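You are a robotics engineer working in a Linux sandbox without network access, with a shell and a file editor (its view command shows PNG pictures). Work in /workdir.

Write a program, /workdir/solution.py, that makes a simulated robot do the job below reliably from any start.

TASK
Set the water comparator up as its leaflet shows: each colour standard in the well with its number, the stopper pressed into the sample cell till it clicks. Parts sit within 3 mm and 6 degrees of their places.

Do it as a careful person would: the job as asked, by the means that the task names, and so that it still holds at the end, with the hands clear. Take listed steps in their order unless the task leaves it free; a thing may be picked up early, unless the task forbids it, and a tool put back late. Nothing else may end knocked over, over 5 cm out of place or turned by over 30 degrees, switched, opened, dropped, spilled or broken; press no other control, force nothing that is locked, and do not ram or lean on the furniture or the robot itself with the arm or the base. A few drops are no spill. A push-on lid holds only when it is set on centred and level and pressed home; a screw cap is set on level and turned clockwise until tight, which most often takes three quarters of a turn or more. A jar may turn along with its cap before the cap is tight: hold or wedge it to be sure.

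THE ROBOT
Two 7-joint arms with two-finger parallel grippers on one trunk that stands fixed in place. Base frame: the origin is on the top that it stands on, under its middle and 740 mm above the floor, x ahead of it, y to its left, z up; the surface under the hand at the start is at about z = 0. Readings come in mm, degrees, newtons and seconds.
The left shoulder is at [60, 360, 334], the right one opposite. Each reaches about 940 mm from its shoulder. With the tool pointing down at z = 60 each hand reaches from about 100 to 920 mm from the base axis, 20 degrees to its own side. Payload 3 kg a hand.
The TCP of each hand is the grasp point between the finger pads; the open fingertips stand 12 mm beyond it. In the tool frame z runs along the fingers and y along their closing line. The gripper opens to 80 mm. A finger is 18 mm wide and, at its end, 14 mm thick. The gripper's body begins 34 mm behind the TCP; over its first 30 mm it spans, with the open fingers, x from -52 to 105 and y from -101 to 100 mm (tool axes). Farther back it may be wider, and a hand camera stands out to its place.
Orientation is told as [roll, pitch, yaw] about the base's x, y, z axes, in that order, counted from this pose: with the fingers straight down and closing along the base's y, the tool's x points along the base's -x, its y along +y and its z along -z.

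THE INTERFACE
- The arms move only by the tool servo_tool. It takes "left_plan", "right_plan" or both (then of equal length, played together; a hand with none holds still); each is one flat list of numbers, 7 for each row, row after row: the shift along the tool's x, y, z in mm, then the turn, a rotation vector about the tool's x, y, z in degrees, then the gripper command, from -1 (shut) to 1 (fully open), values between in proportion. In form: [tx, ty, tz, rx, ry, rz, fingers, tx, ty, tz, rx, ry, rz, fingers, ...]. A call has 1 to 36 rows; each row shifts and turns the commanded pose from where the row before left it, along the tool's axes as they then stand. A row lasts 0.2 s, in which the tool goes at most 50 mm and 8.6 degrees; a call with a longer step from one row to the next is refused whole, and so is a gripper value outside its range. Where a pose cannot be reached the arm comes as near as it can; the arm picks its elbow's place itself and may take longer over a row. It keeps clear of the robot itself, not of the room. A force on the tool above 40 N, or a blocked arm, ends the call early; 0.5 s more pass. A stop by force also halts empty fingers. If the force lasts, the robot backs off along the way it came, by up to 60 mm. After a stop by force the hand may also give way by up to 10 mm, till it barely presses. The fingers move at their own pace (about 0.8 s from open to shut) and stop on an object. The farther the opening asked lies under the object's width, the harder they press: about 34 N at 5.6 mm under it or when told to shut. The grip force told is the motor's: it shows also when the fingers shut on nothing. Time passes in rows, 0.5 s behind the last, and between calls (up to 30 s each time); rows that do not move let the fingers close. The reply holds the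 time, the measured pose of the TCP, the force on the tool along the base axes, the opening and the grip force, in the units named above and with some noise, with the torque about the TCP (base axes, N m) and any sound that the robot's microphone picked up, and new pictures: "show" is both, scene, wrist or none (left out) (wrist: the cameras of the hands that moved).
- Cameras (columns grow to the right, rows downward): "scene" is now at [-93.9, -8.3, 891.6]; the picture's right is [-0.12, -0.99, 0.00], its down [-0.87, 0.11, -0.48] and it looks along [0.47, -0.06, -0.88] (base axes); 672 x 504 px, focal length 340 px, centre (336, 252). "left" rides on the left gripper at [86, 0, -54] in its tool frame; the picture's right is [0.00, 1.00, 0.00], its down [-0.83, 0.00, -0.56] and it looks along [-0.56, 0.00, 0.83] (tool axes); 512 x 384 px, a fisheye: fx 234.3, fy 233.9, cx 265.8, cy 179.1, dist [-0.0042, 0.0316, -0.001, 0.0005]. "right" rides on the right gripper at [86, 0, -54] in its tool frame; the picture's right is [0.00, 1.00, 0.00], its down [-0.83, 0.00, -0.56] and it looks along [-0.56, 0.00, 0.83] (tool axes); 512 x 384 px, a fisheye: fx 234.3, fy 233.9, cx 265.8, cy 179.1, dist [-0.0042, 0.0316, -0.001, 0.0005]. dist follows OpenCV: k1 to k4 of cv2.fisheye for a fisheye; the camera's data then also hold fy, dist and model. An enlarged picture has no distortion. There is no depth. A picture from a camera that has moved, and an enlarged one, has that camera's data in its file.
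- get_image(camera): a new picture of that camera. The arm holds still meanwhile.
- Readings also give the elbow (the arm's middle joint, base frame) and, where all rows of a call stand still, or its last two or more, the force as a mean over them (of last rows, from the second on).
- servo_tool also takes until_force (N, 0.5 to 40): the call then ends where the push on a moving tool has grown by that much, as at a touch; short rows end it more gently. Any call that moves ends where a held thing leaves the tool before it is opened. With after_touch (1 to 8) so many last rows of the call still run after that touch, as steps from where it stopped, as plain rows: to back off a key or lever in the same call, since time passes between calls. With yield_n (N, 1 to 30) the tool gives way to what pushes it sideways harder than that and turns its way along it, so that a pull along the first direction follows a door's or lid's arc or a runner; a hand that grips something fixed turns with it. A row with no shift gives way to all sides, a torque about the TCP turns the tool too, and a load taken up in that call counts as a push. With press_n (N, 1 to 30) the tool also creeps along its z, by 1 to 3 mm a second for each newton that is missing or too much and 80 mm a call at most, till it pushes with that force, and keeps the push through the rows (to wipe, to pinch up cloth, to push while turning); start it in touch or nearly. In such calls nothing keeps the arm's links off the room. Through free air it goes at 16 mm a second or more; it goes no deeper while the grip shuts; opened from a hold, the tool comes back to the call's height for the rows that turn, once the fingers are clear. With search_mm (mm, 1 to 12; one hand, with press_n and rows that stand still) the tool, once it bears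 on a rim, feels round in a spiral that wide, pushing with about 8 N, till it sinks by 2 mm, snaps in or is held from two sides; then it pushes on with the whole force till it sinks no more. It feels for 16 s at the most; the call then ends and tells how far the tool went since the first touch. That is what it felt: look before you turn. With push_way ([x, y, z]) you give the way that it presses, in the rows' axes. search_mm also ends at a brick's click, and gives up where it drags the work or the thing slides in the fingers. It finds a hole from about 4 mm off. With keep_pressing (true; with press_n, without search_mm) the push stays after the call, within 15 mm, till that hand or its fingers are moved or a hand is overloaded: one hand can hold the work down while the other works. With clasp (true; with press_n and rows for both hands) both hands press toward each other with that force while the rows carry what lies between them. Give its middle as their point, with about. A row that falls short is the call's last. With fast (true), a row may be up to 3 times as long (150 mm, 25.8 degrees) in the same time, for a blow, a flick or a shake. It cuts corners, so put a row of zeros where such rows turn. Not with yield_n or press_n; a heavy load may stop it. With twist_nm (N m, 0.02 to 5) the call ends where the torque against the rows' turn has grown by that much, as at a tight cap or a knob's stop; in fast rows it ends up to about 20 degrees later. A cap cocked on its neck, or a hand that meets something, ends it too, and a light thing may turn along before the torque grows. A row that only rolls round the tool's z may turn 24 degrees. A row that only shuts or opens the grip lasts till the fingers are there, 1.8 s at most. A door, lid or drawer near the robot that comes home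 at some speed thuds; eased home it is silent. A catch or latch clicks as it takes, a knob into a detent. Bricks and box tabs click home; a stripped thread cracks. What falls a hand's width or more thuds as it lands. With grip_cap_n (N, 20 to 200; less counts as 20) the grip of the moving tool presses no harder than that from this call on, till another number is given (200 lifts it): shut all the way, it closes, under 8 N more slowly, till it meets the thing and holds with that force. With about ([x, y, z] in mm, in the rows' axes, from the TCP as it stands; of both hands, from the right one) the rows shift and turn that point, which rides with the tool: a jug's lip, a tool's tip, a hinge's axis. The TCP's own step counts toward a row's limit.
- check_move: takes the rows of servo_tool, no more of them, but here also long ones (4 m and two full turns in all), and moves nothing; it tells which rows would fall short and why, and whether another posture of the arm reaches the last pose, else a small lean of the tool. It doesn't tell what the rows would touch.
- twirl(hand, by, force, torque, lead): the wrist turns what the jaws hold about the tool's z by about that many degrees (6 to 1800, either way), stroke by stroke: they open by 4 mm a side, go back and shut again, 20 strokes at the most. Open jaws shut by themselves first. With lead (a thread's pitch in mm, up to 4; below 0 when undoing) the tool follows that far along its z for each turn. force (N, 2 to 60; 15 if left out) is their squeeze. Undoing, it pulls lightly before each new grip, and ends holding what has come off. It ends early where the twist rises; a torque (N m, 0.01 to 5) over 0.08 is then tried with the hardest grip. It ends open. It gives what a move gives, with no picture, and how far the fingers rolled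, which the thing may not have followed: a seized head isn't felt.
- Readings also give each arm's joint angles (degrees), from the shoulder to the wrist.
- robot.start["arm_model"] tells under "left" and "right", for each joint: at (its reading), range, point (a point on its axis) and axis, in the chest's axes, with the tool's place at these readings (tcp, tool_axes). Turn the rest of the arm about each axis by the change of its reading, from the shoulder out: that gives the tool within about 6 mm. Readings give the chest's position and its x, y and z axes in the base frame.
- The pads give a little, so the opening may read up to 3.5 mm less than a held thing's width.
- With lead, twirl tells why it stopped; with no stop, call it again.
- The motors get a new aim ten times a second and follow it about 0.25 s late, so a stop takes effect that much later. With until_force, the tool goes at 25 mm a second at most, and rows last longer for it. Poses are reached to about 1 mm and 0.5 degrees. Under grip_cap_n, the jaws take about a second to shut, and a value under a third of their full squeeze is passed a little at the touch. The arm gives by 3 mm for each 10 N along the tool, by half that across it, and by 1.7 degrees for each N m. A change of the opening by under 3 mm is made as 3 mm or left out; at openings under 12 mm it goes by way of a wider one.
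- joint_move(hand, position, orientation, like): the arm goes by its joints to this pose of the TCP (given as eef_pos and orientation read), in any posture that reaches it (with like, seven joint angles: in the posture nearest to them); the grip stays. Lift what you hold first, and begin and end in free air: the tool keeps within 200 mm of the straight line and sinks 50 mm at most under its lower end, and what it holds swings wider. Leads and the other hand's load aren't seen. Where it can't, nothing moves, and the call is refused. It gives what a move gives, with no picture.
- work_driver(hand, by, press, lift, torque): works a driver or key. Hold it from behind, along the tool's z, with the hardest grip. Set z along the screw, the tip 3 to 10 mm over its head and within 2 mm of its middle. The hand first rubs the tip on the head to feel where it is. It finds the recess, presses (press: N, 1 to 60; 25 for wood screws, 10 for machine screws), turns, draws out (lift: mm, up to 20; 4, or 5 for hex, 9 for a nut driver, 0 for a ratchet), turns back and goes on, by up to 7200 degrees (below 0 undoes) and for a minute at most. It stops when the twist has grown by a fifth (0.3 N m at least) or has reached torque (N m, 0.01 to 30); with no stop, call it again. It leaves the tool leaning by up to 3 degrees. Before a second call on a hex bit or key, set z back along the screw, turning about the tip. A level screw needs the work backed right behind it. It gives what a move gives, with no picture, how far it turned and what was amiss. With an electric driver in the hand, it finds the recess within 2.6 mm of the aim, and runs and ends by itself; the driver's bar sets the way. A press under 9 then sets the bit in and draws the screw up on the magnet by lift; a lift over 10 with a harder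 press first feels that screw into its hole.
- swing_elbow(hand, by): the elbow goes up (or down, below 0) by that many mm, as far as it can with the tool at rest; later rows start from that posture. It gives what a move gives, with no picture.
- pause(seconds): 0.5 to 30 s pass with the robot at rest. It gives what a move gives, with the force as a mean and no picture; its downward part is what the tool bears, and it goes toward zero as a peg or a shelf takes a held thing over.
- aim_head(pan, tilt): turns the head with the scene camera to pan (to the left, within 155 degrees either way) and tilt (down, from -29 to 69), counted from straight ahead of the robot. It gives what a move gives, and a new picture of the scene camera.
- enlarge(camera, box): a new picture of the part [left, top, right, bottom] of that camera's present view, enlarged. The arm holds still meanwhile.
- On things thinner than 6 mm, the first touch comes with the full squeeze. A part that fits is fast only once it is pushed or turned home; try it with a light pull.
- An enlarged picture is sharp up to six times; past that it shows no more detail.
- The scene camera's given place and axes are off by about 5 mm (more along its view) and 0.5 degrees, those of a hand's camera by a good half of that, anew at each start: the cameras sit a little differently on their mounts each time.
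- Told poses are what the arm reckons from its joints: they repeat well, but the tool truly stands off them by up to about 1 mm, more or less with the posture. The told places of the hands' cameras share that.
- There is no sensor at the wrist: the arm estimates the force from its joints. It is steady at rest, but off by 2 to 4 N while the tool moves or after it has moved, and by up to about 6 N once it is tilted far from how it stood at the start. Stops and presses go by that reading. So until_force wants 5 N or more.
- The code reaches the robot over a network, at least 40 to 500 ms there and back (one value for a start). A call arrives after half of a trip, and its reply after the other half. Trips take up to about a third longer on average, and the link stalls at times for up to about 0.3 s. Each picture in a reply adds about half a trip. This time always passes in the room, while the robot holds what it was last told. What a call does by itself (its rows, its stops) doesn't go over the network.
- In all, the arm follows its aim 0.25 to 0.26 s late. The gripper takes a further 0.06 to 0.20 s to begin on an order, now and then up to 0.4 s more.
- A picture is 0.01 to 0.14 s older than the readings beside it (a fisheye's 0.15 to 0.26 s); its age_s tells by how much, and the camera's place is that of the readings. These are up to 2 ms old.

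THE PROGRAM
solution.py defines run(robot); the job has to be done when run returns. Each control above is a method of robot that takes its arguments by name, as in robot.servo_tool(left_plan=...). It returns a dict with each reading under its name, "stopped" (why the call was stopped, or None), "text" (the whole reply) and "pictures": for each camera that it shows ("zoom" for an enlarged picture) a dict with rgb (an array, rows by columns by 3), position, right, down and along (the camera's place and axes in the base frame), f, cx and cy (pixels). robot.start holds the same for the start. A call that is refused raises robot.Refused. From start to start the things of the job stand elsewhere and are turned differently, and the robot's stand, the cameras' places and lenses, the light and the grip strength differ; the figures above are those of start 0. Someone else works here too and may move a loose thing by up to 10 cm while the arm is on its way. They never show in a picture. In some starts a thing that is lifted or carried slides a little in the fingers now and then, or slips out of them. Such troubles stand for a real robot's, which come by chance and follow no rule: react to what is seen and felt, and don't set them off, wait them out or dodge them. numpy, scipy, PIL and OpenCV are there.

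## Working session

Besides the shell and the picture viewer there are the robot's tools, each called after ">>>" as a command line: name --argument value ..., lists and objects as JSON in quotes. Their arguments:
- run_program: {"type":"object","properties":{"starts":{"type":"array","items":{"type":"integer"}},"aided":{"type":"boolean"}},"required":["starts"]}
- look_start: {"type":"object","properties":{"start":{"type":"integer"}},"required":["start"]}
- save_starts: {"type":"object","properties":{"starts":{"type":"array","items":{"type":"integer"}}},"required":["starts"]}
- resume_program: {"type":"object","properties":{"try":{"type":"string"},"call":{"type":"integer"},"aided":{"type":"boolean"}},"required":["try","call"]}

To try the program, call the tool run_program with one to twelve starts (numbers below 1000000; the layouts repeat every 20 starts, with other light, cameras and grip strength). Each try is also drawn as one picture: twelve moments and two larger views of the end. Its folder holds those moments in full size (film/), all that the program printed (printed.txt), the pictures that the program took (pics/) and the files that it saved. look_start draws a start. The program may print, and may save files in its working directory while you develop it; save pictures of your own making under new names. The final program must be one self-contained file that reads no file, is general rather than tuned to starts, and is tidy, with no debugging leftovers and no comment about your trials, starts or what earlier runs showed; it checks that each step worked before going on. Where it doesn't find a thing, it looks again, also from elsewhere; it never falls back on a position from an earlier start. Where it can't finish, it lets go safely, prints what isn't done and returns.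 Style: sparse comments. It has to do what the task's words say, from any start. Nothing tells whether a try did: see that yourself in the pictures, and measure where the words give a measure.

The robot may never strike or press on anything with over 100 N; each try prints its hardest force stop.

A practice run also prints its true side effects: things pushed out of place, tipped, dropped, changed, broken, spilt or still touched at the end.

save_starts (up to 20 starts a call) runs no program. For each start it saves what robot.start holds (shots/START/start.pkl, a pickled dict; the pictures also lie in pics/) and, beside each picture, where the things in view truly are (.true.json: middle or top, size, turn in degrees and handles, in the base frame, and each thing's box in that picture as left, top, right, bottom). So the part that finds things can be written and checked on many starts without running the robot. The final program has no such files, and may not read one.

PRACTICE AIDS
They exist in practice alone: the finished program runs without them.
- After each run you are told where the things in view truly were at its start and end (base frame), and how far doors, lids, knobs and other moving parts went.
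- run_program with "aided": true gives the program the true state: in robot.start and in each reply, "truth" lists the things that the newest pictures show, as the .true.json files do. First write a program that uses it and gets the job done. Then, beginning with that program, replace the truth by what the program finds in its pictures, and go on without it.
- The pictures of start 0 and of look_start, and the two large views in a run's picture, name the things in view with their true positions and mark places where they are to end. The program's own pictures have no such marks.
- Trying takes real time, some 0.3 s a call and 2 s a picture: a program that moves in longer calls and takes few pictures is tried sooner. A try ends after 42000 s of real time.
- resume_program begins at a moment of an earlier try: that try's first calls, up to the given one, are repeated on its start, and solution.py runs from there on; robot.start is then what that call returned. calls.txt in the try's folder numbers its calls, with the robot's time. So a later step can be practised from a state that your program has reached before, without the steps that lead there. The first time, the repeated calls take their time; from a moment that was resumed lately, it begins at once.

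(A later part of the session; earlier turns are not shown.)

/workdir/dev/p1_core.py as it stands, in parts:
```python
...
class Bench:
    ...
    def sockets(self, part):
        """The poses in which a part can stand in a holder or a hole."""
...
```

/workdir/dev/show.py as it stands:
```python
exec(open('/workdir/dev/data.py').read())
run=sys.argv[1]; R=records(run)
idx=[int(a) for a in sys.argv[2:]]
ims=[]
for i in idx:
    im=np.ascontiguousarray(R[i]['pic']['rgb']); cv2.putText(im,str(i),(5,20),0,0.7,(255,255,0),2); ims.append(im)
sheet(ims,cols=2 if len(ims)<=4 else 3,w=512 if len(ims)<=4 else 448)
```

>>> run_program --starts '[0,1,6,10,13,16]' --aided true

```text
start 0: the program ran to its end; ended at 474 s after 198 calls; force stops 0; side effects: none; picture: runs/013_start0/film.png
truly, at the start (base frame, mm): orange colour standard middle [367.0, 247.0, 49.0], turned -90.0 degrees; yellow colour standard middle [292.0, 295.0, 49.0], turned -90.0 degrees; green colour standard middle [367.0, 199.0, 49.0], turned -90.0 degrees; teal colour standard middle [292.0, 199.0, 49.0], turned -90.0 degrees; blue colour standard middle [367.0, 295.0, 49.0], turned -90.0 degrees; purple colour standard middle [292.0, 247.0, 49.0], turned -90.0 degrees; sample cell middle [317.0, -313.0, 43.0], turned 125.0 degrees; opal screen middle [442.0, -200.0, 47.0], turned -90.0 degrees; cell stopper middle [410.0, -258.0, 22.0], turned 147.0 degrees; comparator leaflet middle [594.0, -68.0, 133.0], turned -91.0 degrees; blue parts board middle [347.0, 0.0, 18.0], turned -90.0 degrees; comparator block middle [314.0, 0.0, 32.0], turned -90.0 degrees; blue work t-shirt middle [355.0, 568.0, 44.0], its own corners (two of the hem, then the upper outer ends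) [[449.0, 577.0, 5.0], [344.0, 548.0, 2.0], [435.0, 697.0, 12.0], [424.0, 508.0, 1.0]], the middle of its top edge [244.0, 600.0, 5.0], 12% lying open
truly, at the end (base frame, mm): orange colour standard middle [304.0, 116.0, 61.0], turned -91.0 degrees; yellow colour standard middle [304.0, 79.0, 61.0], turned -90.0 degrees; green colour standard middle [304.0, 42.0, 61.0], turned -91.0 degrees; teal colour standard middle [304.0, -42.0, 61.0], turned -91.0 degrees; blue colour standard middle [304.0, -79.0, 61.0], turned -91.0 degrees; purple colour standard middle [304.0, -116.0, 61.0], turned -95.0 degrees; sample cell middle [304.0, 0.0, 55.0], turned 125.0 degrees; opal screen middle [345.0, 1.0, 59.0], turned -90.0 degrees; cell stopper middle [304.0, 0.0, 88.0], turned -48.0 degrees; blue work t-shirt middle [355.0, 568.0, 44.0], its own corners (two of the hem, then the upper outer ends) [[449.0, 577.0, 5.0], [344.0, 548.0, 2.0], [435.0, 697.0, 12.0], [424.0, 508.0, 1.0]], the middle of its top edge [244.0, 600.0, 5.0], 12% lying open; folded blue t-shirt middle [190.0, 881.0, 29.0], turned -89.0 degrees; folded blue t-shirt middle [207.0, 886.0, 9.0], turned -91.0 degrees
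the purple standard slipped out of the fingers; looking again
the comparator is set up

start 1: the program ran to its end; ended at 393 s after 159 calls; force stops 1, the hardest at 46 N; side effects: none; picture: runs/013_start1/film.png
truly, at the start (base frame, mm): orange colour standard middle [367.0, 247.0, 49.0], turned -90.0 degrees; yellow colour standard middle [292.0, 295.0, 49.0], turned -90.0 degrees; green colour standard middle [367.0, 199.0, 49.0], turned -90.0 degrees; teal colour standard middle [292.0, 199.0, 49.0], turned -90.0 degrees; blue colour standard middle [367.0, 295.0, 49.0], turned -90.0 degrees; purple colour standard middle [292.0, 247.0, 49.0], turned -90.0 degrees; sample cell middle [199.0, -124.0, 31.0], turned 48.0 degrees; opal screen middle [442.0, -200.0, 47.0], turned -90.0 degrees; cell stopper middle [336.0, -309.0, 22.0], turned 38.0 degrees; comparator leaflet middle [609.0, -29.0, 133.0], turned -94.0 degrees; comparator block middle [314.0, 0.0, 32.0], turned -90.0 degrees; blue work t-shirt middle [355.0, 568.0, 44.0], its own corners (two of the hem, then the upper outer ends) [[449.0, 577.0, 5.0], [344.0, 548.0, 2.0], [435.0, 697.0, 12.0], [424.0, 508.0, 1.0]], the middle of its top edge [244.0, 600.0, 5.0], 12% lying open; blue parts board middle [347.0, 0.0, 18.0], turned -90.0 degrees
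truly, at the end (base frame, mm): orange colour standard middle [304.0, 116.0, 61.0], turned -98.0 degrees; yellow colour standard middle [304.0, 79.0, 61.0], turned -90.0 degrees; green colour standard middle [304.0, 42.0, 61.0], turned -104.0 degrees; teal colour standard middle [304.0, -41.0, 61.0], turned -90.0 degrees; blue colour standard middle [304.0, -79.0, 61.0], turned -90.0 degrees; purple colour standard middle [304.0, -116.0, 61.0], turned -90.0 degrees; sample cell middle [304.0, 0.0, 55.0], turned 47.0 degrees; opal screen middle [345.0, 1.0, 59.0], turned -90.0 degrees; cell stopper middle [304.0, 0.0, 88.0], turned 37.0 degrees; blue work t-shirt middle [355.0, 568.0, 44.0], its own corners (two of the hem, then the upper outer ends) [[449.0, 577.0, 5.0], [344.0, 548.0, 2.0], [435.0, 697.0, 12.0], [424.0, 508.0, 1.0]], the middle of its top edge [244.0, 600.0, 5.0], 12% lying open; folded blue t-shirt middle [190.0, 881.0, 29.0], turned -89.0 degrees; folded blue t-shirt middle [207.0, 886.0, 9.0], turned -91.0 degrees
the comparator is set up

start 6: the program ran to its end; ended at 603 s after 287 calls; force stops 0; side effects: none; picture: runs/013_start6/film.png
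truly, at the start (base frame, mm): orange colour standard middle [317.0, 147.0, 49.0], turned -90.0 degrees; yellow colour standard middle [242.0, 195.0, 49.0], turned -90.0 degrees; green colour standard middle [317.0, 99.0, 49.0], turned -90.0 degrees; teal colour standard middle [242.0, 99.0, 49.0], turned -90.0 degrees; blue colour standard middle [317.0, 195.0, 49.0], turned -90.0 degrees; purple colour standard middle [242.0, 147.0, 49.0], turned -90.0 degrees; sample cell middle [265.0, -323.0, 43.0], turned -164.0 degrees; opal screen middle [392.0, -300.0, 47.0], turned -90.0 degrees; cell stopper middle [280.0, -438.0, 22.0], turned -54.0 degrees; comparator leaflet middle [568.0, -81.0, 133.0], turned -86.0 degrees
truly, at the end (base frame, mm): orange colour standard middle [254.0, 16.0, 61.0], turned -89.0 degrees; yellow colour standard middle [254.0, -21.0, 61.0], turned -90.0 degrees; green colour standard middle [254.0, -58.0, 61.0], turned -90.0 degrees; teal colour standard middle [254.0, -142.0, 61.0], turned -90.0 degrees; blue colour standard middle [254.0, -179.0, 61.0], turned -90.0 degrees; purple colour standard middle [254.0, -216.0, 61.0], turned -90.0 degrees; sample cell middle [254.0, -100.0, 55.0], turned -30.0 degrees; opal screen middle [295.0, -100.0, 72.0], turned -90.0 degrees; cell stopper middle [254.0, -100.0, 88.0], turned 20.0 degrees; folded blue t-shirt middle [140.0, 781.0, 29.0], turned -89.0 degrees; blue work t-shirt middle [305.0, 468.0, 44.0], its own corners (two of the hem, then the upper outer ends) [[399.0, 477.0, 5.0], [294.0, 448.0, 2.0], [385.0, 597.0, 12.0], [374.0, 408.0, 1.0]], the middle of its top edge [194.0, 500.0, 5.0], 12% lying open
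the opal screen does not go down; looking again
the opal screen does not go down; looking again
the opal screen does not go down; looking again
the opal screen does not go down; looking again
the opal screen does not go down; looking again
the opal screen does not go down; looking again
the opal screen does not go down; looking again
not done: opal screen

start 10: the program ran to its end; ended at 445 s after 184 calls; force stops 0; side effects: none; picture: runs/013_start10/film.png
truly, at the start (base frame, mm): orange colour standard middle [367.0, 347.0, 49.0], turned -90.0 degrees; yellow colour standard middle [292.0, 395.0, 49.0], turned -90.0 degrees; green colour standard middle [367.0, 299.0, 49.0], turned -90.0 degrees; teal colour standard middle [292.0, 299.0, 49.0], turned -90.0 degrees; blue colour standard middle [367.0, 395.0, 49.0], turned -90.0 degrees; purple colour standard middle [292.0, 347.0, 49.0], turned -90.0 degrees; sample cell middle [236.0, -130.0, 43.0], turned 103.0 degrees; opal screen middle [442.0, -100.0, 47.0], turned -90.0 degrees; cell stopper middle [393.0, -209.0, 22.0], turned -7.0 degrees; comparator leaflet middle [612.0, 71.0, 133.0], turned -85.0 degrees; comparator block middle [314.0, 100.0, 32.0], turned -90.0 degrees; blue parts board middle [347.0, 100.0, 18.0], turned -90.0 degrees; blue work t-shirt middle [355.0, 668.0, 44.0], its own corners (two of the hem, then the upper outer ends) [[449.0, 677.0, 5.0], [344.0, 648.0, 2.0], [435.0, 797.0, 12.0], [424.0, 608.0, 1.0]], the middle of its top edge [244.0, 700.0, 5.0], 12% lying open
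truly, at the end (base frame, mm): orange colour standard middle [304.0, 216.0, 61.0], turned -90.0 degrees; yellow colour standard middle [304.0, 179.0, 61.0], turned -91.0 degrees; green colour standard middle [304.0, 142.0, 61.0], turned -90.0 degrees; teal colour standard middle [304.0, 58.0, 61.0], turned -90.0 degrees; blue colour standard middle [304.0, 21.0, 61.0], turned -90.0 degrees; purple colour standard middle [304.0, -16.0, 61.0], turned -92.0 degrees; sample cell middle [304.0, 100.0, 55.0], turned 103.0 degrees; opal screen middle [345.0, 101.0, 59.0], turned -90.0 degrees; cell stopper middle [304.0, 100.0, 88.0], turned 86.0 degrees; blue work t-shirt middle [355.0, 668.0, 44.0], its own corners (two of the hem, then the upper outer ends) [[449.0, 677.0, 5.0], [344.0, 648.0, 2.0], [435.0, 797.0, 12.0], [424.0, 608.0, 1.0]], the middle of its top edge [244.0, 700.0, 5.0], 12% lying open
neither hand can take the teal standard; looking again
the comparator is set up

start 13: the program ran to its end; ended at 1830 s after 686 calls; force stops 0; side effects: none; picture: runs/013_start13/film.png
truly, at the start (base frame, mm): orange colour standard middle [367.0, 247.0, 49.0], turned -90.0 degrees; yellow colour standard middle [292.0, 295.0, 49.0], turned -90.0 degrees; green colour standard middle [367.0, 199.0, 49.0], turned -90.0 degrees; teal colour standard middle [292.0, 199.0, 49.0], turned -90.0 degrees; blue colour standard middle [367.0, 295.0, 49.0], turned -90.0 degrees; purple colour standard middle [292.0, 247.0, 49.0], turned -90.0 degrees; sample cell middle [173.0, -112.0, 12.0], turned 95.0 degrees; opal screen middle [442.0, -200.0, 47.0], turned -90.0 degrees; cell stopper middle [358.0, -326.0, 22.0], turned 91.0 degrees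; comparator leaflet middle [622.0, 85.0, 133.0], turned -93.0 degrees
truly, at the end (base frame, mm): orange colour standard middle [304.0, 116.0, 61.0], turned -90.0 degrees; yellow colour standard middle [304.0, 79.0, 61.0], turned -90.0 degrees; green colour standard middle [304.0, 42.0, 61.0], turned -90.0 degrees; teal colour standard middle [304.0, -42.0, 61.0], turned -90.0 degrees; blue colour standard middle [304.0, -79.0, 61.0], turned -90.0 degrees; purple colour standard middle [304.0, -116.0, 61.0], turned -90.0 degrees; sample cell middle [248.0, -210.0, 24.0], turned 180.0 degrees; opal screen middle [400.0, -198.0, 24.0], turned -90.0 degrees; cell stopper middle [358.0, -326.0, 22.0], turned 91.0 degrees; blue work t-shirt middle [355.0, 567.0, 44.0], its own corners (two of the hem, then the upper outer ends) [[450.0, 577.0, 5.0], [345.0, 548.0, 2.0], [435.0, 697.0, 12.0], [425.0, 508.0, 1.0]], the middle of its top edge [244.0, 600.0, 5.0], 12% lying open; folded blue t-shirt middle [191.0, 881.0, 29.0], turned -89.0 degrees; folded blue t-shirt middle [208.0, 886.0, 9.0], turned -91.0 degrees
neither hand can take the opal screen; looking again
neither hand can take the opal screen; looking again
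neither hand can take the opal screen; looking again
neither hand can take the opal screen; looking again
neither hand can take the opal screen; looking again
neither hand can take the opal screen; looking again
neither hand can take the opal screen; looking again
not done: sample cell, stopper, opal screen

start 16: the program ran to its end; ended at 323 s after 152 calls; force stops 0; side effects: none; picture: runs/013_start16/film.png
truly, at the start (base frame, mm): orange colour standard middle [317.0, 297.0, 49.0], turned -90.0 degrees; yellow colour standard middle [242.0, 345.0, 49.0], turned -90.0 degrees; green colour standard middle [317.0, 249.0, 49.0], turned -90.0 degrees; teal colour standard middle [242.0, 249.0, 49.0], turned -90.0 degrees; blue colour standard middle [317.0, 345.0, 49.0], turned -90.0 degrees; purple colour standard middle [242.0, 297.0, 49.0], turned -90.0 degrees; sample cell middle [207.0, -237.0, 43.0], turned 144.0 degrees; opal screen middle [392.0, -150.0, 47.0], turned -90.0 degrees; cell stopper middle [344.0, -253.0, 22.0], turned -1.0 degrees; comparator leaflet middle [559.0, 57.0, 133.0], turned -89.0 degrees; comparator block middle [264.0, 50.0, 32.0], turned -90.0 degrees; blue work t-shirt middle [305.0, 617.0, 44.0], its own corners (two of the hem, then the upper outer ends) [[400.0, 627.0, 5.0], [295.0, 598.0, 2.0], [385.0, 747.0, 12.0], [375.0, 558.0, 1.0]], the middle of its top edge [194.0, 650.0, 5.0], 12% lying open; blue parts board middle [297.0, 50.0, 18.0], turned -90.0 degrees
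truly, at the end (base frame, mm): orange colour standard middle [254.0, 166.0, 61.0], turned -90.0 degrees; yellow colour standard middle [254.0, 129.0, 61.0], turned -90.0 degrees; green colour standard middle [254.0, 92.0, 61.0], turned -89.0 degrees; teal colour standard middle [254.0, 8.0, 61.0], turned -90.0 degrees; blue colour standard middle [254.0, -29.0, 61.0], turned -93.0 degrees; purple colour standard middle [254.0, -66.0, 61.0], turned -90.0 degrees; sample cell middle [254.0, 50.0, 55.0], turned -92.0 degrees; opal screen middle [295.0, 51.0, 59.0], turned -90.0 degrees; cell stopper middle [254.0, 50.0, 88.0], turned 105.0 degrees; blue work t-shirt middle [305.0, 617.0, 44.0], its own corners (two of the hem, then the upper outer ends) [[400.0, 627.0, 5.0], [295.0, 598.0, 2.0], [385.0, 747.0, 12.0], [375.0, 558.0, 1.0]], the middle of its top edge [194.0, 650.0, 5.0], 12% lying open; folded blue t-shirt middle [141.0, 931.0, 29.0], turned -89.0 degrees; folded blue t-shirt middle [158.0, 936.0, 9.0], turned -91.0 degrees
the comparator is set up
```

```bash
cd /workdir; grep -n "=== opal" runs/013_start6/log.txt | head -3; awk '/=== opal/{f=1} f' runs/013_start6/log.txt | cut -c1-150 | head -60
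```

```text
93:  [41] choose === opal screen left [-90.   0.] > [-90.   0.] slack 18.0 to [ 293.2 -100.2   58.1] lean 0 #129 
106:  [57] choose === opal screen left [-93.   0.] > [-90.   0.] slack 18.0 to [294.2 -99.9  58.2] lean 0 #158 
115:  [63] choose === opal screen left [-93.   0.] > [-90.   0.] slack 18.0 to [294.2 -99.9  58.2] lean 0 #172 
  [41] choose === opal screen left [-90.   0.] > [-90.   0.] slack 18.0 to [ 293.2 -100.2   58.1] lean 0 #129 
  [42] best opal screen n1 [ 390.8 -300.7   47. ] lean 0 fit 1.15 err [-1.2 -0.7 -0. ] ax 0 
      #132 servo_tool 288.4 left [390.0, -300.8, 78.4] F [-0.1, -0.4, 1.6] w 23.3 
  [43] best opal screen n1 [ 390.6 -298.2   47. ] lean 0 fit 0.97 err [-1.4  1.8  0. ] ax 0 
  [46] in_hand moved [0.1 0.1 6.4] 1.6deg err [-1.  -1.6 -6.3] ax 2
  [49] in_hand moved [-3.3 -0.1 12.4] 1.8deg err [ -0.8  -4.7 -18.6] ax 2
      #148 servo_tool 308.3 left [294.2, -97.9, 108.3] F [-0.3, -2.7, 6.4] w 3.4 
  [52] sink height -1.2 
  [53] check opal screen [-0.4  0.3 -1. ] done True 
  [57] overview board [ 294.  -101.1] block [ 253.7 -100.    51.2] 0.05 
  [57] best opal screen n2 [301.2 -97.   58.2] lean 0 fit 0.85 err [  6.2  -3.  -14.8] ax 8 
  [57] best opal screen n8 [ 192.1 -529.2    2. ] lean 90 fit 0.73 err [-102.9 -435.2  -71. ] ax 98 
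  [57] take_stock missing [] done 8 (5s)
  [57] choose === opal screen left [-93.   0.] > [-90.   0.] slack 18.0 to [294.2 -99.9  58.2] lean 0 #158 
  [58] best opal screen n2 [292.5 -87.3  87. ] lean 0 fit 0.70 err [-2.5  6.7 14. ] ax 8 
  [58] best opal screen n2 [291.8 -97.5  58.2] lean 0 fit 1.13 err [ -3.2  -3.5 -14.8] ax 8 
      #163 servo_tool 341.1 left [294.2, -100.1, 120.7] F [-0.5, 0.2, 2.0] w 0.0 ["stopped in row 7 (left hand): the force on the tool changed by as m
the opal screen does not go down; looking again
  [63] overview board [ 294.1 -101.2] block [ 253.7 -100.    51.2] 0.05 
  [63] best opal screen n2 [301.1 -97.5  58.2] lean 0 fit 0.84 err [  6.1  -2.5 -14.8] ax 8 
  [63] best opal screen n8 [ 192.3 -529.6    2. ] lean 90 fit 0.73 err [-102.7 -434.6  -71. ] ax 98 
  [63] take_stock missing [] done 8 (4s)
  [63] choose === opal screen left [-93.   0.] > [-90.   0.] slack 18.0 to [294.2 -99.9  58.2] lean 0 #172 
  [64] best opal screen n2 [289.6 -91.5  47. ] lean 0 fit 0.72 err [ -5.4   3.5 -26. ] ax 8 
  [64] best opal screen n2 [291.8 -97.3  58.2] lean 0 fit 1.18 err [ -3.2  -2.3 -14.8] ax 8 
      #177 servo_tool 371.0 left [295.0, -100.3, 120.6] F [-1.0, 0.0, 0.9] w 0.0 ["stopped in row 8 (left hand): the force on the tool changed by as m
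the opal screen does not go down; looking again
  [69] overview board [ 294. -101.] block [ 253.6 -100.    51.2] 0.05 
  [69] best opal screen n2 [301.3 -98.5  58.2] lean 0 fit 0.83 err [  6.3  -3.5 -13.8] ax 8 
  [69] best opal screen n8 [ 192.  -529.3    2. ] lean 90 fit 0.73 err [-103.  -434.3  -70. ] ax 98 
  [69] take_stock missing [] done 8 (4s)
  [69] choose === opal screen left [-94.   0.] > [-90.   0.] slack 18.0 to [294.1 -99.9  58.2] lean 0 #186 
  [70] best opal screen n2 [292.8 -88.3  87. ] lean 0 fit 0.70 err [-2.2  6.7 15. ] ax 8 
  [70] best opal screen n2 [291.5 -98.   58.2] lean 0 fit 1.19 err [ -3.5  -3.  -13.8] ax 8 
      #191 servo_tool 400.5 left [295.1, -99.7, 120.9] F [-0.2, 0.4, 1.7] w 0.0 ["stopped in row 8 (left hand): the force on the tool changed by as mu
the opal screen does not go down; looking again
  [75] overview board [ 294. -101.] block [ 253.6 -100.    51.2] 0.06 
  [75] best opal screen n2 [301.2 -99.5  58.2] lean 0 fit 0.85 err [  6.2  -3.5 -13.8] ax 8 
  [75] best opal screen n8 [ 192.3 -530.     2. ] lean 90 fit 0.72 err [-102.7 -434.   -70. ] ax 98 
  [75] take_stock missing [] done 8 (5s)
  [75] choose === opal screen left [-93.   0.] > [-90.   0.] slack 18.0 to [294.1 -99.9  58.2] lean 0 #200 
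  [76] best opal screen n2 [294.  -97.7  87. ] lean 0 fit 0.72 err [-1.  -1.7 15. ] ax 8 
  [76] best opal screen n2 [291.9 -99.1  58.2] lean 0 fit 1.18 err [ -3.1  -3.1 -13.8] ax 8 
      #205 servo_tool 430.4 left [294.7, -99.9, 120.8] F [0.8, -0.8, 1.4] w 0.0 ["stopped in row 7 (left hand): the force on the tool changed by as mu
the opal screen does not go down; looking again
  [81] overview board [ 294.  -101.5] block [ 253.6 -100.    51.2] 0.05 
  [81] best opal screen n2 [301.1 -99.5  58.2] lean 0 fit 0.85 err [  6.1  -2.5 -13.8] ax 8 
  [81] best opal screen n8 [ 192.1 -529.2    2. ] lean 90 fit 0.73 err [-102.9 -432.2  -70. ] ax 98 
  [81] take_stock missing [] done 8 (6s)
  [81] choose === opal screen left [-93.   0.] > [-90.   0.] slack 18.0 to [294.1 -99.9  58.2] lean 0 #214 
  [82] best opal screen n2 [294.  -99.7  87. ] lean 0 fit 0.72 err [-1.  -2.7 15. ] ax 8 
  [82] best opal screen n2 [291.9 -99.9  58.2] lean 0 fit 1.15 err [ -3.1  -2.9 -13.8] ax 8 
  [86] overview board [ 294.  -101.2] block [ 253.6 -100.    51.2] 0.05 
  [86] best opal screen n2 [301.1 -99.6  58.2] lean 0 fit 0.86 err [  6.1  -2.6 -13.8] ax 8 
  [86] take_stock missing [] done 8 
  [86] choose === opal screen left [-93.   0.] > [-90.   0.] slack 18.0 to [294.1 -99.9  58.2] lean 0 #223 
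  [87] best opal screen n2 [294.4 -97.2  87. ] lean 0 fit 0.73 err [-0.6 -0.2 15. ] ax 8 
  [87] best opal screen n2 [291.9 -99.6  58.2] lean 0 fit 1.18 err [ -3.1  -2.6 -13.8] ax 8 
      #228 servo_tool 483.4 left [294.8, -101.2, 120.6] F [-0.3, -1.4, 1.0] w 0.0 ["stopped in row 9 (left hand): the force on the tool changed by as 
the opal screen does not go down; looking again
```

```bash
cd /workdir && grep -v "^      #\|best .* standard\|\] block" runs/013_start13/log.txt | cut -c1-150 | head -70
```

```text
  [8] best stopper n1 [312.9  -6.4  86.7] lean 0 fit -0.17 err [-45.1 319.6  64.7] ax 0 
  [8] best sample cell n1 [295.5  -1.2  54.2] lean 0 fit 0.46 err [122.5 110.8  42.2] ax 90 
  [8] best sample cell n8 [ 173.8 -113.5   12. ] lean 90 fit 0.80 err [ 0.8 -1.5  0. ] ax 180 
  [8] take_stock missing [] done 0 (7s)
  [8] choose === sample cell left [-175.    0.] > [-90.   0.] slack 18.0 to [ 248.3 -209.6   27. ] lean 90 #17 (3s)
  [9] best sample cell n1 [ 172.5 -111.9   12. ] lean 90 fit 0.84 err [-0.5  0.1  0. ] ax 179 
  [9] best sample cell n8 [ 172.5 -111.9   12. ] lean 90 fit 0.84 err [-0.5  0.1  0. ] ax 179 
  [10] best sample cell n1 [ 172.4 -112.3   12. ] lean 90 fit 1.05 err [-0.6 -0.3  0. ] ax 180 
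  [11] best sample cell n1 [ 247.3 -209.5   24. ] lean 90 fit 0.85 err [ 0.3 -0.5 -0. ] ax 180 
  [11] best sample cell n8 [ 247.3 -209.6   24. ] lean 90 fit 0.85 err [ 0.3 -0.6  0. ] ax 180 
  [11] choose === sample cell left [-90.   0.] > [-90.   0.] slack 18.0 to [ 248.3 -209.6   27. ] lean 90 #32 (5s)
  [12] best sample cell n1 [ 247.3 -209.5   24. ] lean 90 fit 0.84 err [ 0.3 -0.5 -0. ] ax 180 
  [12] best sample cell n8 [ 247.3 -209.5   24. ] lean 90 fit 0.84 err [ 0.3 -0.5  0. ] ax 180 
  [13] best sample cell n1 [ 247.2 -209.1   24. ] lean 90 fit 1.10 err [ 0.2 -0.1  0. ] ax 180 
  [14] best sample cell n1 [ 249.2 -210.    24.1] lean 90 fit 0.82 err [-0.8 -1.   0.1] ax 179 
  [14] best sample cell n8 [ 249.2 -210.    24. ] lean 90 fit 0.82 err [-0.8 -1.   0. ] ax 179 
  [14] choose === sample cell left [-89.   0.] > [-90.   0.] slack 18.0 to [ 248.3 -209.6   27. ] lean 90 #47 (5s)
  [15] best sample cell n1 [ 249.5 -210.4   24. ] lean 90 fit 0.86 err [-0.5 -1.4  0. ] ax 179 
  [15] best sample cell n9 [ 249.5 -210.4   24. ] lean 90 fit 0.86 err [-0.5 -1.4  0. ] ax 179 
  [16] best sample cell n1 [ 249.3 -209.5   24. ] lean 90 fit 1.11 err [-0.7 -0.5  0. ] ax 179 
  [17] best sample cell n1 [ 247.9 -209.5   24.2] lean 90 fit 0.86 err [-0.1 -1.5  0.2] ax 179 
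  [17] best sample cell n8 [ 247.9 -209.6   24. ] lean 90 fit 0.85 err [-0.1 -1.6  0. ] ax 179 
  [17] choose === sample cell left [-89.   0.] > [-90.  -0.] slack 18.0 to [ 248.3 -209.6   27. ] lean 90 #62 (5s)
  [18] best sample cell n1 [ 247.8 -209.4   24.2] lean 90 fit 0.85 err [-0.2 -1.4  0.2] ax 179 
  [18] best sample cell n8 [ 247.8 -209.5   24. ] lean 90 fit 0.84 err [-0.2 -1.5  0. ] ax 179 
  [19] best sample cell n1 [ 247.6 -209.    24.2] lean 90 fit 1.12 err [-0.4 -1.   0.2] ax 180 
  [20] best sample cell n1 [ 249.7 -209.8   24.1] lean 90 fit 0.87 err [-0.3 -0.8  0.1] ax 179 
  [20] best sample cell n8 [ 249.7 -209.9   24. ] lean 90 fit 0.87 err [-0.3 -0.9  0. ] ax 179 
  [20] choose === sample cell left [-90.   0.] > [-90.  -0.] slack 18.0 to [ 248.3 -209.6   27. ] lean 90 #77 (5s)
  [21] best sample cell n1 [ 249.8 -209.7   24.1] lean 90 fit 0.83 err [-0.2 -0.7  0.1] ax 179 
  [21] best sample cell n8 [ 249.8 -209.8   24. ] lean 90 fit 0.83 err [-0.2 -0.8  0. ] ax 179 
  [22] best sample cell n1 [ 250.1 -209.3   24.1] lean 90 fit 1.13 err [ 0.1 -0.3  0.1] ax 179 
  [23] best sample cell n1 [ 247.8 -210.2   24.1] lean 90 fit 0.86 err [-0.2 -1.2  0.1] ax 179 
  [23] best sample cell n8 [ 247.8 -210.2   24. ] lean 90 fit 0.86 err [-0.2 -1.2  0. ] ax 179 
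  [23] choose === sample cell left [-89.   0.] > [-90.   0.] slack 18.0 to [ 248.3 -209.6   27. ] lean 90 #92 (5s)
  [24] best sample cell n1 [ 247.7 -210.    24.1] lean 90 fit 0.82 err [-0.3 -1.   0.1] ax 180 
  [24] best sample cell n8 [ 247.7 -210.    24. ] lean 90 fit 0.83 err [-0.3 -1.   0. ] ax 180 
  [25] best sample cell n1 [ 248.  -210.2   24. ] lean 90 fit 1.08 err [ 0.  -1.2  0. ] ax 179 
  [26] best sample cell n1 [ 248.7 -210.4   24.1] lean 90 fit 0.81 err [-0.3 -1.4  0.1] ax 180 
  [26] best sample cell n9 [ 248.7 -210.5   24. ] lean 90 fit 0.81 err [-0.3 -1.5  0. ] ax 180 
  [26] choose === sample cell left [-90.   0.] > [-90.  -0.] slack 18.0 to [ 248.3 -209.6   27. ] lean 90 #107 (5s)
  [27] best sample cell n1 [ 248.9 -210.1   24.1] lean 90 fit 0.83 err [-0.1 -1.1  0.1] ax 179 
  [27] best sample cell n9 [ 248.9 -210.2   24. ] lean 90 fit 0.82 err [-0.1 -1.2  0. ] ax 179 
  [28] best sample cell n1 [ 249.  -209.7   24.1] lean 90 fit 1.13 err [-0.  -0.7  0.1] ax 180 
  [29] best sample cell n1 [ 249.  -209.9   24. ] lean 90 fit 0.86 err [-0.  -0.9 -0. ] ax 180 
  [29] best sample cell n8 [ 249.  -209.9   24. ] lean 90 fit 0.86 err [-0.  -0.9  0. ] ax 180 
  [29] choose === sample cell left [-90.   0.] > [-90.   0.] slack 18.0 to [ 248.3 -209.6   27. ] lean 90 #122 (5s)
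  [30] best sample cell n1 [ 249.9 -210.1   24. ] lean 90 fit 0.83 err [ 0.9 -1.1  0. ] ax 180 
  [30] best sample cell n9 [ 249.9 -210.1   24. ] lean 90 fit 0.83 err [ 0.9 -1.1  0. ] ax 180 
  [31] best sample cell n1 [ 248.9 -209.6   24. ] lean 90 fit 1.12 err [-0.1 -0.6  0. ] ax 180 
  [32] best sample cell n1 [ 247.5 -209.3   24.1] lean 90 fit 0.88 err [ 0.5 -1.3  0.1] ax 179 
  [32] best sample cell n8 [ 247.5 -209.3   24. ] lean 90 fit 0.88 err [ 0.5 -1.3  0. ] ax 179 
  [32] choose === sample cell left [-89.   0.] > [-90.   0.] slack 18.0 to [ 248.3 -209.6   27. ] lean 90 #137 (5s)
  [33] best sample cell n1 [ 247.8 -209.2   24.1] lean 90 fit 0.83 err [ 0.8 -1.2  0.1] ax 179 
  [33] best sample cell n8 [ 247.8 -209.2   24. ] lean 90 fit 0.83 err [ 0.8 -1.2  0. ] ax 179 
  [34] best sample cell n1 [ 247.5 -209.1   24.1] lean 90 fit 1.13 err [ 0.5 -1.1  0.1] ax 179 
  [35] best sample cell n1 [ 249.3 -209.6   24.1] lean 90 fit 0.86 err [ 0.3 -1.6  0.1] ax 180 
  [35] best sample cell n8 [ 249.4 -209.5   24. ] lean 90 fit 0.85 err [ 0.4 -1.5  0. ] ax 180 
  [35] choose === orange standard right [0. 0.] > [0. 0.] slack 18.0 to [304.  115.4  60.2] lean 0 #151 
  [38] in_hand moved [ 0.7  0.  -0.1] 0.5deg err [ 1.6 -0.2 -0.8] ax 1
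  [38] sink height 1.2 
  [39] check orange standard [ 0.  -0.2  2.2] done True 
  [39] choose === yellow standard right [45.  0.] > [45.  0.] slack 18.0 to [304.6  79.1  59.4] lean 0 #165 
  [42] in_hand moved [-0.3  0.1 -1. ] 0.2deg err [ 1.6  1.1 -1.4] ax 1
  [42] sink height -0.0 
  [43] check yellow standard [ 0.  -0.1  0.4] done True 
  [43] choose === green standard right [0. 0.] > [-0.  0.] slack 18.0 to [304.1  42.8  60.1] lean 0 #179 
  [46] in_hand moved [ 0.1  0.3 -0.3] 0.2deg err [ 1.3  0.1 -0.6] ax 1
  [46] sink height 0.5 
  [47] check green standard [-0.  -0.2  1.1] done True 
```

```bash
cd /workdir && ls -l --time-style=full-iso runs/013_start*/log.txt runs/013_start*/solution.py runs/012_start3/log.txt runs/012_start3/solution.py | awk '{print $7, $9}'; awk '/=== opal/{f=1} f' runs/013_start13/log.txt | cut -c1-170 | head -30; for s in 0 1 10 16; do echo "-- $s"; awk '/=== opal/{f=1} f' runs/013_start$s/log.txt | cut -c1-130 | head -9; done
```

```text
14:51:04.765627302 runs/012_start3/log.txt
14:39:46.009591754 runs/012_start3/solution.py
15:20:37.677692101 runs/013_start0/log.txt
15:04:54.663649831 runs/013_start0/solution.py
15:18:35.437687633 runs/013_start1/log.txt
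15:05:14.817291910 runs/013_start1/solution.py
15:20:00.129690728 runs/013_start10/log.txt
15:04:55.697655609 runs/013_start10/solution.py
16:07:30.261794898 runs/013_start13/log.txt
15:05:14.523664577 runs/013_start13/solution.py
15:15:39.961681219 runs/013_start16/log.txt
15:04:54.752243946 runs/013_start16/solution.py
15:23:26.837698283 runs/013_start6/log.txt
15:04:55.928569466 runs/013_start6/solution.py
  [65] choose === opal screen left [-90.   0.] > [-91.   0.] slack 18.0 to [345.8  -0.6  59.1] lean 0 #247 
  [66] best opal screen n1 [ 441.9 -195.2   47. ] lean 0 fit 1.19 err [-0.1  4.8  0. ] ax 0 
      #250 servo_tool 605.2 left [442.4, -196.1, 78.3] F [0.4, 0.9, 0.9] w 22.3 
  [67] best opal screen n1 [ 441.8 -197.5   47. ] lean 0 fit 0.82 err [-0.2  2.5  0. ] ax 0 
  [70] in_hand moved [-4.8 -0.   0.6] 0.2deg err [ 0.3 -0.5 -1.5] ax 0
  [73] in_hand moved [-0.3 -0.1  2.1] 0.6deg err [ 0.6 -1.4 -2.1] ax 1
      #263 servo_tool 625.4 left [344.8, 5.1, 103.4] F [1.0, 1.6, -1.9] w 3.7 ["stopped in row 12 (left hand): the force on the tool changed by as much as was asked; the 
  [73] sink height 9.4 
  [76] in_hand moved [-3.9 -0.1  0.8] 3.0deg err [ 0.1 -0.4 -4.6] ax 7
      #270 servo_tool 636.7 left [341.0, 4.1, 118.4] F [0.9, 0.2, 0.5] w 3.7 ["stopped in row 8 (left hand): the force on the tool changed by as much as was asked; the co
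  [76] sink height 23.1 
  [79] in_hand moved [-1.  -0.3  8.8] 0.9deg err [ -0.4  -2.9 -13.8] ax 1
  [85] in_hand moved [ 0.6  0.1 -5.1] 2.1deg err [-0.4 -1.  -8.6] ax 3
      #282 servo_tool 653.4 left [345.1, 4.6, 104.0] F [0.1, 1.1, 0.8] w 3.7 ["stopped in row 13 (left hand): the force on the tool changed by as much as was asked; the c
  [85] sink height 4.9 
  [88] in_hand moved [-0.5 -0.1  0.8] 0.7deg err [-0.4 -4.  -9.3] ax 7
      #290 servo_tool 667.2 left [344.1, 1.9, 104.1] F [1.8, 0.8, -1.2] w 3.7 ["stopped in row 14 (left hand): the force on the tool changed by as much as was asked; the 
  [88] sink height 4.1 
  [91] in_hand moved [-1.2 -0.   0.4] 0.3deg err [-0.2 -5.  -9.6] ax 8
      #297 servo_tool 678.9 left [343.4, 6.3, 117.5] F [1.4, 0.4, -0.4] w 3.7 ["stopped in row 9 (left hand): the force on the tool changed by as much as was asked; the c
  [91] sink height 16.9 
the opal screen does not go in; looking again
      #301 servo_tool 689.3 left [443.9, -194.4, 96.7] F [1.7, -0.2, 0.8] w 3.7 ["stopped in row 8 (left hand): the force on the tool changed by as much as was asked; the
  [92] best opal screen n1 [ 430.7 -200.5   47. ] lean 0 fit 0.69 err [30.7 -2.5 23. ] ax 106 
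  [92] best opal screen n1 [ 430.7 -200.2   47. ] lean 0 fit 0.69 err [30.7 -2.2 23. ] ax 106 
  [92] best opal screen n8 [ 397.4 -210.1   14. ] lean 90 fit 0.95 err [ -2.6 -12.1 -10. ] ax 164 
  [96] overview board [346.7  -0.2] block [304.3  -0.6  51.8] 0.29 
  [96] best opal screen n2 [ 439.6 -199.8   47. ] lean 0 fit 0.48 err [39.6 -1.8 23. ] ax 106 
  [96] best stopper n1 [312.2   3.   87.3] lean 0 fit -0.16 err [-45.8 329.   65.3] ax 0 
  [96] best sample cell n1 [294.7  -1.1  54.8] lean 0 fit 0.40 err [ 45.7 206.9  30.8] ax 90 
-- 0
  [46] choose === opal screen left [-90.   0.] > [-90.   0.] slack 18.0 to [345.8  -0.4  58.2] lean 0 #142 
  [47] best opal screen n1 [ 442. -201.   47.] lean 0 fit 1.18 err [-0. -1.  0.] ax 0 
      #145 servo_tool 379.4 left [441.8, -201.6, 78.9] F [2.3, 0.5, -0.4] w 21.6 
  [48] best opal screen n1 [ 441.6 -202.3   47. ] lean 0 fit 0.96 err [-0.4 -2.3  0. ] ax 0 
  [51] in_hand moved [-0.7 -0.   3.1] 0.3deg err [-0.6 -1.5 -3.8] ax 1
      #155 servo_tool 397.9 left [343.0, 1.2, 118.4] F [2.2, -0.6, -2.0] w 3.5 ["stopped in row 8 (left hand): the force on the to
  [51] sink height 24.9 
  [54] in_hand moved [-0.2 -0.   4.5] 2.3deg err [-0.8 -3.7 -8.7] ax 2
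      #161 servo_tool 408.6 left [342.0, 1.3, 119.3] F [2.1, 0.6, 1.7] w 3.5 ["stopped in row 9 (left hand): the force on the tool
-- 1
  [40] choose === opal screen left [-90.   0.] > [-90.   0.] slack 18.0 to [345.1  -0.1  59.6] lean 0 #137 
  [41] best opal screen n1 [ 441.3 -202.6   47. ] lean 0 fit 0.98 err [-0.7 -2.6 -0. ] ax 0 
      #140 servo_tool 356.0 left [441.7, -203.1, 79.0] F [-0.8, -1.3, 1.7] w 22.1 
  [42] best opal screen n1 [ 440.7 -211.3   47. ] lean 0 fit 0.96 err [ -1.3 -11.3   0. ] ax 0 
  [45] in_hand moved [ 2.1 -0.   1. ] 0.3deg err [ 0.4 -0.7 -1.3] ax 0
      #150 servo_tool 375.4 left [344.9, -1.6, 90.5] F [2.5, -0.7, 7.4] w 3.5 
  [45] sink height -2.2 
  [46] check opal screen [-0.4  0.  -1.9] done True 
  [50] overview board [344.2  -0.5] block [304.1  -0.6  51.6] 0.05 
-- 10
  [45] choose === opal screen right [90.  0.] > [90.  0.] slack 18.0 to [344.8 100.2  58.4] lean 0 #164 
  [46] best opal screen n1 [443.6 -98.9  47. ] lean 0 fit 0.98 err [1.6 1.1 0. ] ax 0 
      #167 servo_tool 411.0 right [443.1, -99.2, 79.0] F [-0.9, 0.8, 0.5] w 23.4 
  [47] best opal screen n1 [442.3 -99.1  47. ] lean 0 fit 0.81 err [ 0.3  0.9 -0. ] ax 0 
  [50] in_hand moved [ 1.7 -0.   0.2] 0.0deg err [ 0.1 -0.3 -0.7] ax 0
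      #175 servo_tool 427.3 right [345.3, 101.3, 91.0] F [-0.4, 0.8, 0.9] w 3.5 ["stopped in row 17 (right hand): the force on the
  [50] sink height 0.3 
  [51] check opal screen [-0.3  0.  -1.7] done True 
  [55] overview board [346.7 102.1] block [304.8 100.3  51.2] 0.04 
-- 16
  [40] choose === opal screen right [90.  0.] > [90.  0.] slack 18.0 to [294.4  50.2  58.3] lean 0 #131 
  [41] best opal screen n1 [ 394.1 -147.    47. ] lean 0 fit 0.90 err [2.1 3.  0. ] ax 0 
      #134 servo_tool 293.2 right [394.4, -147.0, 78.6] F [1.9, -0.5, 0.9] w 22.7 
  [42] best opal screen n1 [ 391.7 -144.7   47. ] lean 0 fit 1.11 err [-0.3  5.3  0. ] ax 0 
  [45] in_hand moved [ 3.3 -0.  -0. ] 0.0deg err [-0.4 -0.2 -0.4] ax 0
      #143 servo_tool 308.1 right [295.4, 54.1, 90.9] F [0.3, -1.3, -0.2] w 3.6 ["stopped in row 15 (right hand): the force on the
  [45] sink height 0.6 
  [46] check opal screen [-0.4  0.3 -8.1] done True 
  [50] overview board [296.9  48.6] block [255.1  49.6  51. ] 0.08 
```

```bash
cd /workdir && python3 dev/show.py 013_start6 44 46 47 49 52 53
```

```text
(no output)
```

View /workdir/pics/a.png

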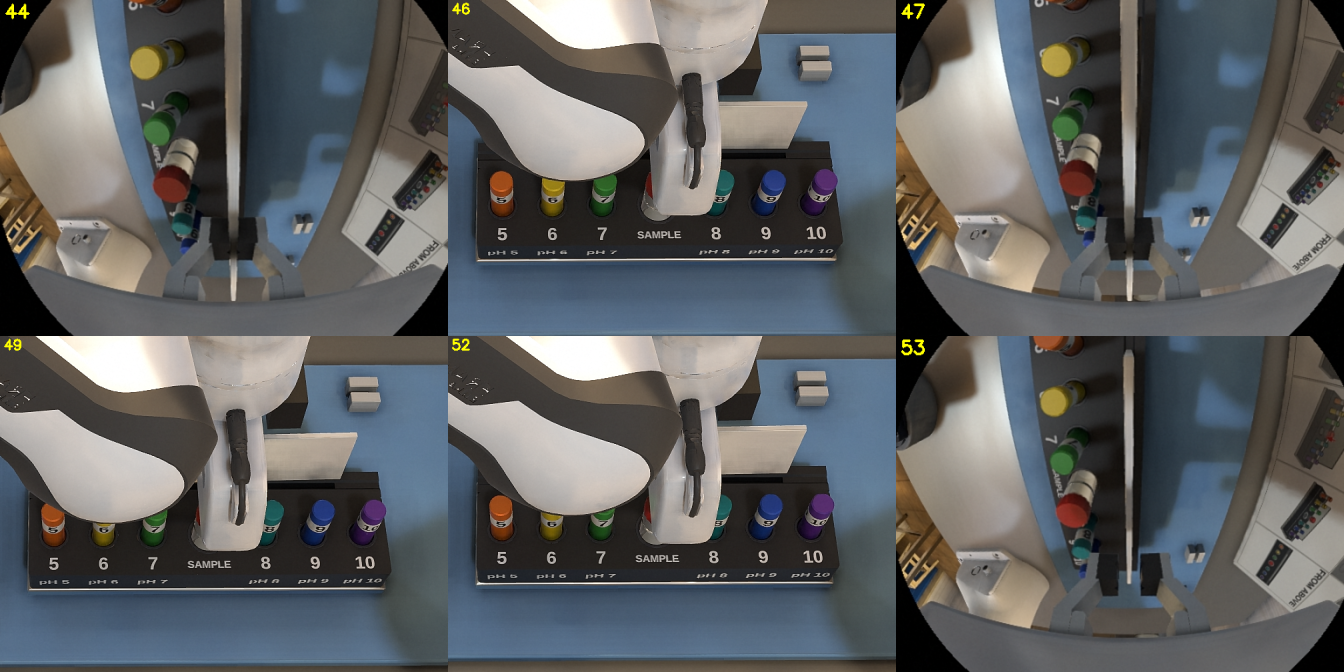

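```bash
cd /workdir
grep -n "check_move" runs/013_start13/log.txt | cut -c1-420 | head -10; echo; grep -n "check_move\|neither" runs/013_start10/log.txt | cut -c1-420 | head -12; grep -n "check_move" runs/013_start13/calls.txt | head -3 | cut -c1-300
```

```text
15:      #28 check_move 69.2 left [247.6, -229.1, 70.1] F [-0.3, -0.5, -1.2] w 30.7 ['left hand would fall short: row 5, 7 (row 5: the arm would meet the other arm; short by 1.0 mm and 4.0 degrees; another posture of the arm reaches the']
16:      #29 check_move 69.2 left [247.6, -229.1, 70.1] F [-0.3, -0.5, -1.2] w 30.7 ['left hand would fall short: row 10, 11, 12, 13, 14, 15, 16 (row 10: the arm would meet the other arm; short by 14.0 mm and 50.0 degrees; another postu']
17:      #30 check_move 69.2 left [247.6, -229.1, 70.1] F [-0.3, -0.5, -1.2] w 30.7 ['left hand would fall short: row 1, 2, 3, 4 (row 1: the arm would meet the other arm; short by 24.0 mm and 22.0 degrees; another posture of the arm rea']
18:      #31 check_move 69.2 left [247.6, -229.1, 70.1] F [-0.3, -0.5, -1.2] w 30.7 ['left hand would fall short: row 10, 11, 12, 13 (row 10: the arm would meet the other arm; short by 5.0 mm and 16.0 degrees; another posture of the arm']
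27:      #43 check_move 102.4 left [247.7, -229.1, 70.6] F [-0.1, 0.7, -0.7] w 30.7 ['left hand would fall short: row 10, 11, 12, 13, 14, 15, 16 (row 10: the arm would meet the other arm; short by 14.0 mm and 49.0 degrees; another postu']
28:      #44 check_move 102.4 left [247.7, -229.1, 70.6] F [-0.1, 0.7, -0.7] w 30.7 ['left hand would fall short: row 1, 2, 3, 4 (row 1: the arm would meet the other arm; short by 20.0 mm and 19.0 degrees; another posture of the arm rea']
29:      #45 check_move 102.4 left [247.7, -229.1, 70.6] F [-0.1, 0.7, -0.7] w 30.7 ['left hand would fall short: row 10, 11, 12, 13 (row 10: the arm would meet the other arm; short by 5.0 mm and 16.0 degrees; another posture of the arm']
30:      #46 check_move 102.4 left [247.7, -229.1, 70.6] F [-0.1, 0.7, -0.7] w 30.7 ['left hand would fall short: row 5, 7 (row 5: the arm would meet the other arm; short by 1.0 mm and 3.0 degrees; another posture of the arm reaches the']
39:      #58 check_move 135.4 left [248.0, -228.8, 70.7] F [1.0, 0.8, -0.8] w 30.7 ['left hand would fall short: row 5, 7 (row 5: the arm would meet the other arm; short by 1.0 mm and 4.0 degrees; another posture of the arm reaches the']
40:      #59 check_move 135.4 left [248.0, -228.8, 70.7] F [1.0, 0.8, -0.8] w 30.7 ['left hand would fall short: row 10, 11, 12, 13, 14, 15, 16 (row 10: the arm would meet the other arm; short by 14.0 mm and 51.0 degrees; another postu']

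34:      #63 check_move 156.8 right [304.8, 216.0, 137.2] F [-1.5, 0.9, 0.3] w 23.4 ['right hand would fall short: row 1, 2, 3, 4 (row 1: the arm would meet the other arm; short by 160.0 mm and 26.0 degrees; another posture of the arm r']
35:      #64 check_move 156.8 right [304.8, 216.0, 137.2] F [-1.5, 0.9, 0.3] w 23.4 ['right hand would fall short: row 1, 2, 3, 4 (row 1: the arm would meet the other arm; short by 162.0 mm and 39.0 degrees; another posture of the arm r']
36:      #65 check_move 156.8 right [304.8, 216.0, 137.2] F [-1.5, 0.9, 0.3] w 23.4 ['right hand would fall short: row 1, 2, 3, 4 (row 1: the arm would meet the other arm; short by 160.0 mm and 27.0 degrees; another posture of the arm r']
37:      #66 check_move 156.8 right [304.8, 216.0, 137.2] F [-1.5, 0.9, 0.3] w 23.4 ['right hand would fall short: row 1, 2, 3, 4 (row 1: the arm would meet the other arm; short by 164.0 mm and 53.0 degrees; another posture of the arm r']
38:      #67 check_move 156.8 right [304.8, 216.0, 137.2] F [-1.5, 0.9, 0.3] w 23.4 ['right hand would fall short: row 1, 2, 3, 4 (row 1: the arm would meet the other arm; short by 152.0 mm and 43.0 degrees; another posture of the arm r']
39:      #68 check_move 156.8 right [304.8, 216.0, 137.2] F [-1.5, 0.9, 0.3] w 23.4 ['right hand would fall short: row 1, 2, 3, 4 (row 1: the arm would meet the other arm; short by 162.0 mm and 42.0 degrees; another posture of the arm r']
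64:      #102 check_move 243.8 right [304.2, 140.4, 137.4] F [-0.9, -0.4, -1.1] w 23.4 ['right hand would fall short: row 1, 2, 3, 4 (row 1: the arm would meet the other arm; short by 72.0 mm and 20.0 degrees; another posture of the arm re']
65:      #103 check_move 243.8 right [304.2, 140.4, 137.4] F [-0.9, -0.4, -1.1] w 23.4 ['right hand would fall short: row 1, 2, 3, 4 (row 1: the arm would meet the other arm; short by 71.0 mm and 7.0 degrees; another posture of the arm rea']
66:      #104 check_move 243.8 right [304.2, 140.4, 137.4] F [-0.9, -0.4, -1.1] w 23.4 ['right hand would fall short: row 2, 3, 4, 5, 6 (row 2: the arm would meet the other arm; short by 50.0 mm and 23.0 degrees; another posture of the arm']
67:      #105 check_move 243.8 right [304.2, 140.4, 137.4] F [-0.9, -0.4, -1.1] w 23.4 ['right hand would fall short: row 1, 2, 3, 4 (row 1: the arm would meet the other arm; short by 71.0 mm and 0.0 degrees; another posture of the arm rea']
68:      #106 check_move 243.8 right [304.2, 140.4, 137.4] F [-0.9, -0.4, -1.1] w 23.4 ['right hand would fall short: row 1, 2, 3 (row 1: the arm would meet the other arm; short by 53.0 mm and 15.0 degrees; another posture of the arm reach']
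69:      #107 check_move 243.8 right [304.2, 140.4, 137.4] F [-0.9, -0.4, -1.1] w 23.4 ['right hand would fall short: row 2, 3, 4, 5 (row 2: the arm would meet the other arm; short by 28.0 mm and 10.0 degrees; another posture of the arm re']
15:15 20.4 s check_move
17:17 37.8 s check_move
28:28 73.0 s check_move
```

```bash
cd /workdir && grep -B3 -A22 "slipped" runs/013_start0/log.txt | cut -c1-150; echo; grep -n "40 N\|force on the tool went\|above" runs/013_start1/log.txt | cut -c1-260 | head
```

```text
      #116 servo_tool 296.8 right [292.0, 246.3, 79.9] F [0.4, 0.8, -1.9] w 33.5 
  [38] best purple standard n1 [291.9 246.7  49. ] lean 0 fit 1.01 err [-0.1 -0.3 -0. ] ax 0 
      #119 servo_tool 301.8 right [292.8, 247.2, 115.0] F [-0.8, -0.5, -1.7] w 0.0 ['stopped in row 6 (right hand): the held thing left the tool; the 
the purple standard slipped out of the fingers; looking again
  [42] overview board [345.4   1.1] block [304.2  -0.5  51.3] -0.24 
  [42] take_stock missing [] done 7 
  [42] choose === purple standard right [ 0. 12.] > [-0. 12.] slack 18.0 to [ 303.7 -116.5   60.3] lean 0 #127 
  [43] best purple standard n1 [292.6 246.8  49. ] lean 0 fit 0.85 err [ 0.6 -0.2  0. ] ax 0 
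  [43] best purple standard n10 [292.7 246.8  49. ] lean 0 fit 0.85 err [ 0.7 -0.2  0. ] ax 0 
  [43] best purple standard n9 [306.3 246.5  73. ] lean 0 fit 0.40 err [14.3 -0.5 24. ] ax 0 
      #130 servo_tool 334.6 right [293.2, 246.5, 80.1] F [0.1, 0.4, -0.5] w 33.6 
  [44] best purple standard n1 [292.6 247.5  49. ] lean 0 fit 1.04 err [0.6 0.5 0. ] ax 0 
  [45] block [305.3  -0.3  51.2] -0.26 
  [45] in_hand moved [ 0.1 -0.1  1.1] 0.3deg err [ 0.8 -0.6 -1.5] ax 1
      #136 servo_tool 353.0 right [304.6, -115.9, 92.3] F [0.1, 0.3, -0.6] w 15.5 ["stopped in row 16 (right hand): the force on the tool changed by a
  [45] sink height -0.2 
  [46] check purple standard [-0.   0.2  0.9] done True 
  [46] choose === opal screen left [-90.   0.] > [-90.   0.] slack 18.0 to [345.8  -0.4  58.2] lean 0 #142 
  [47] best opal screen n1 [ 442. -201.   47.] lean 0 fit 1.18 err [-0. -1.  0.] ax 0 
      #145 servo_tool 379.4 left [441.8, -201.6, 78.9] F [2.3, 0.5, -0.4] w 21.6 
  [48] best opal screen n1 [ 441.6 -202.3   47. ] lean 0 fit 0.96 err [-0.4 -2.3  0. ] ax 0 
  [51] in_hand moved [-0.7 -0.   3.1] 0.3deg err [-0.6 -1.5 -3.8] ax 1
      #155 servo_tool 397.9 left [343.0, 1.2, 118.4] F [2.2, -0.6, -2.0] w 3.5 ["stopped in row 8 (left hand): the force on the tool changed by as muc
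  [51] sink height 24.9 
  [54] in_hand moved [-0.2 -0.   4.5] 2.3deg err [-0.8 -3.7 -8.7] ax 2
      #161 servo_tool 408.6 left [342.0, 1.3, 119.3] F [2.1, 0.6, 1.7] w 3.5 ["stopped in row 9 (left hand): the force on the tool changed by as much 
```

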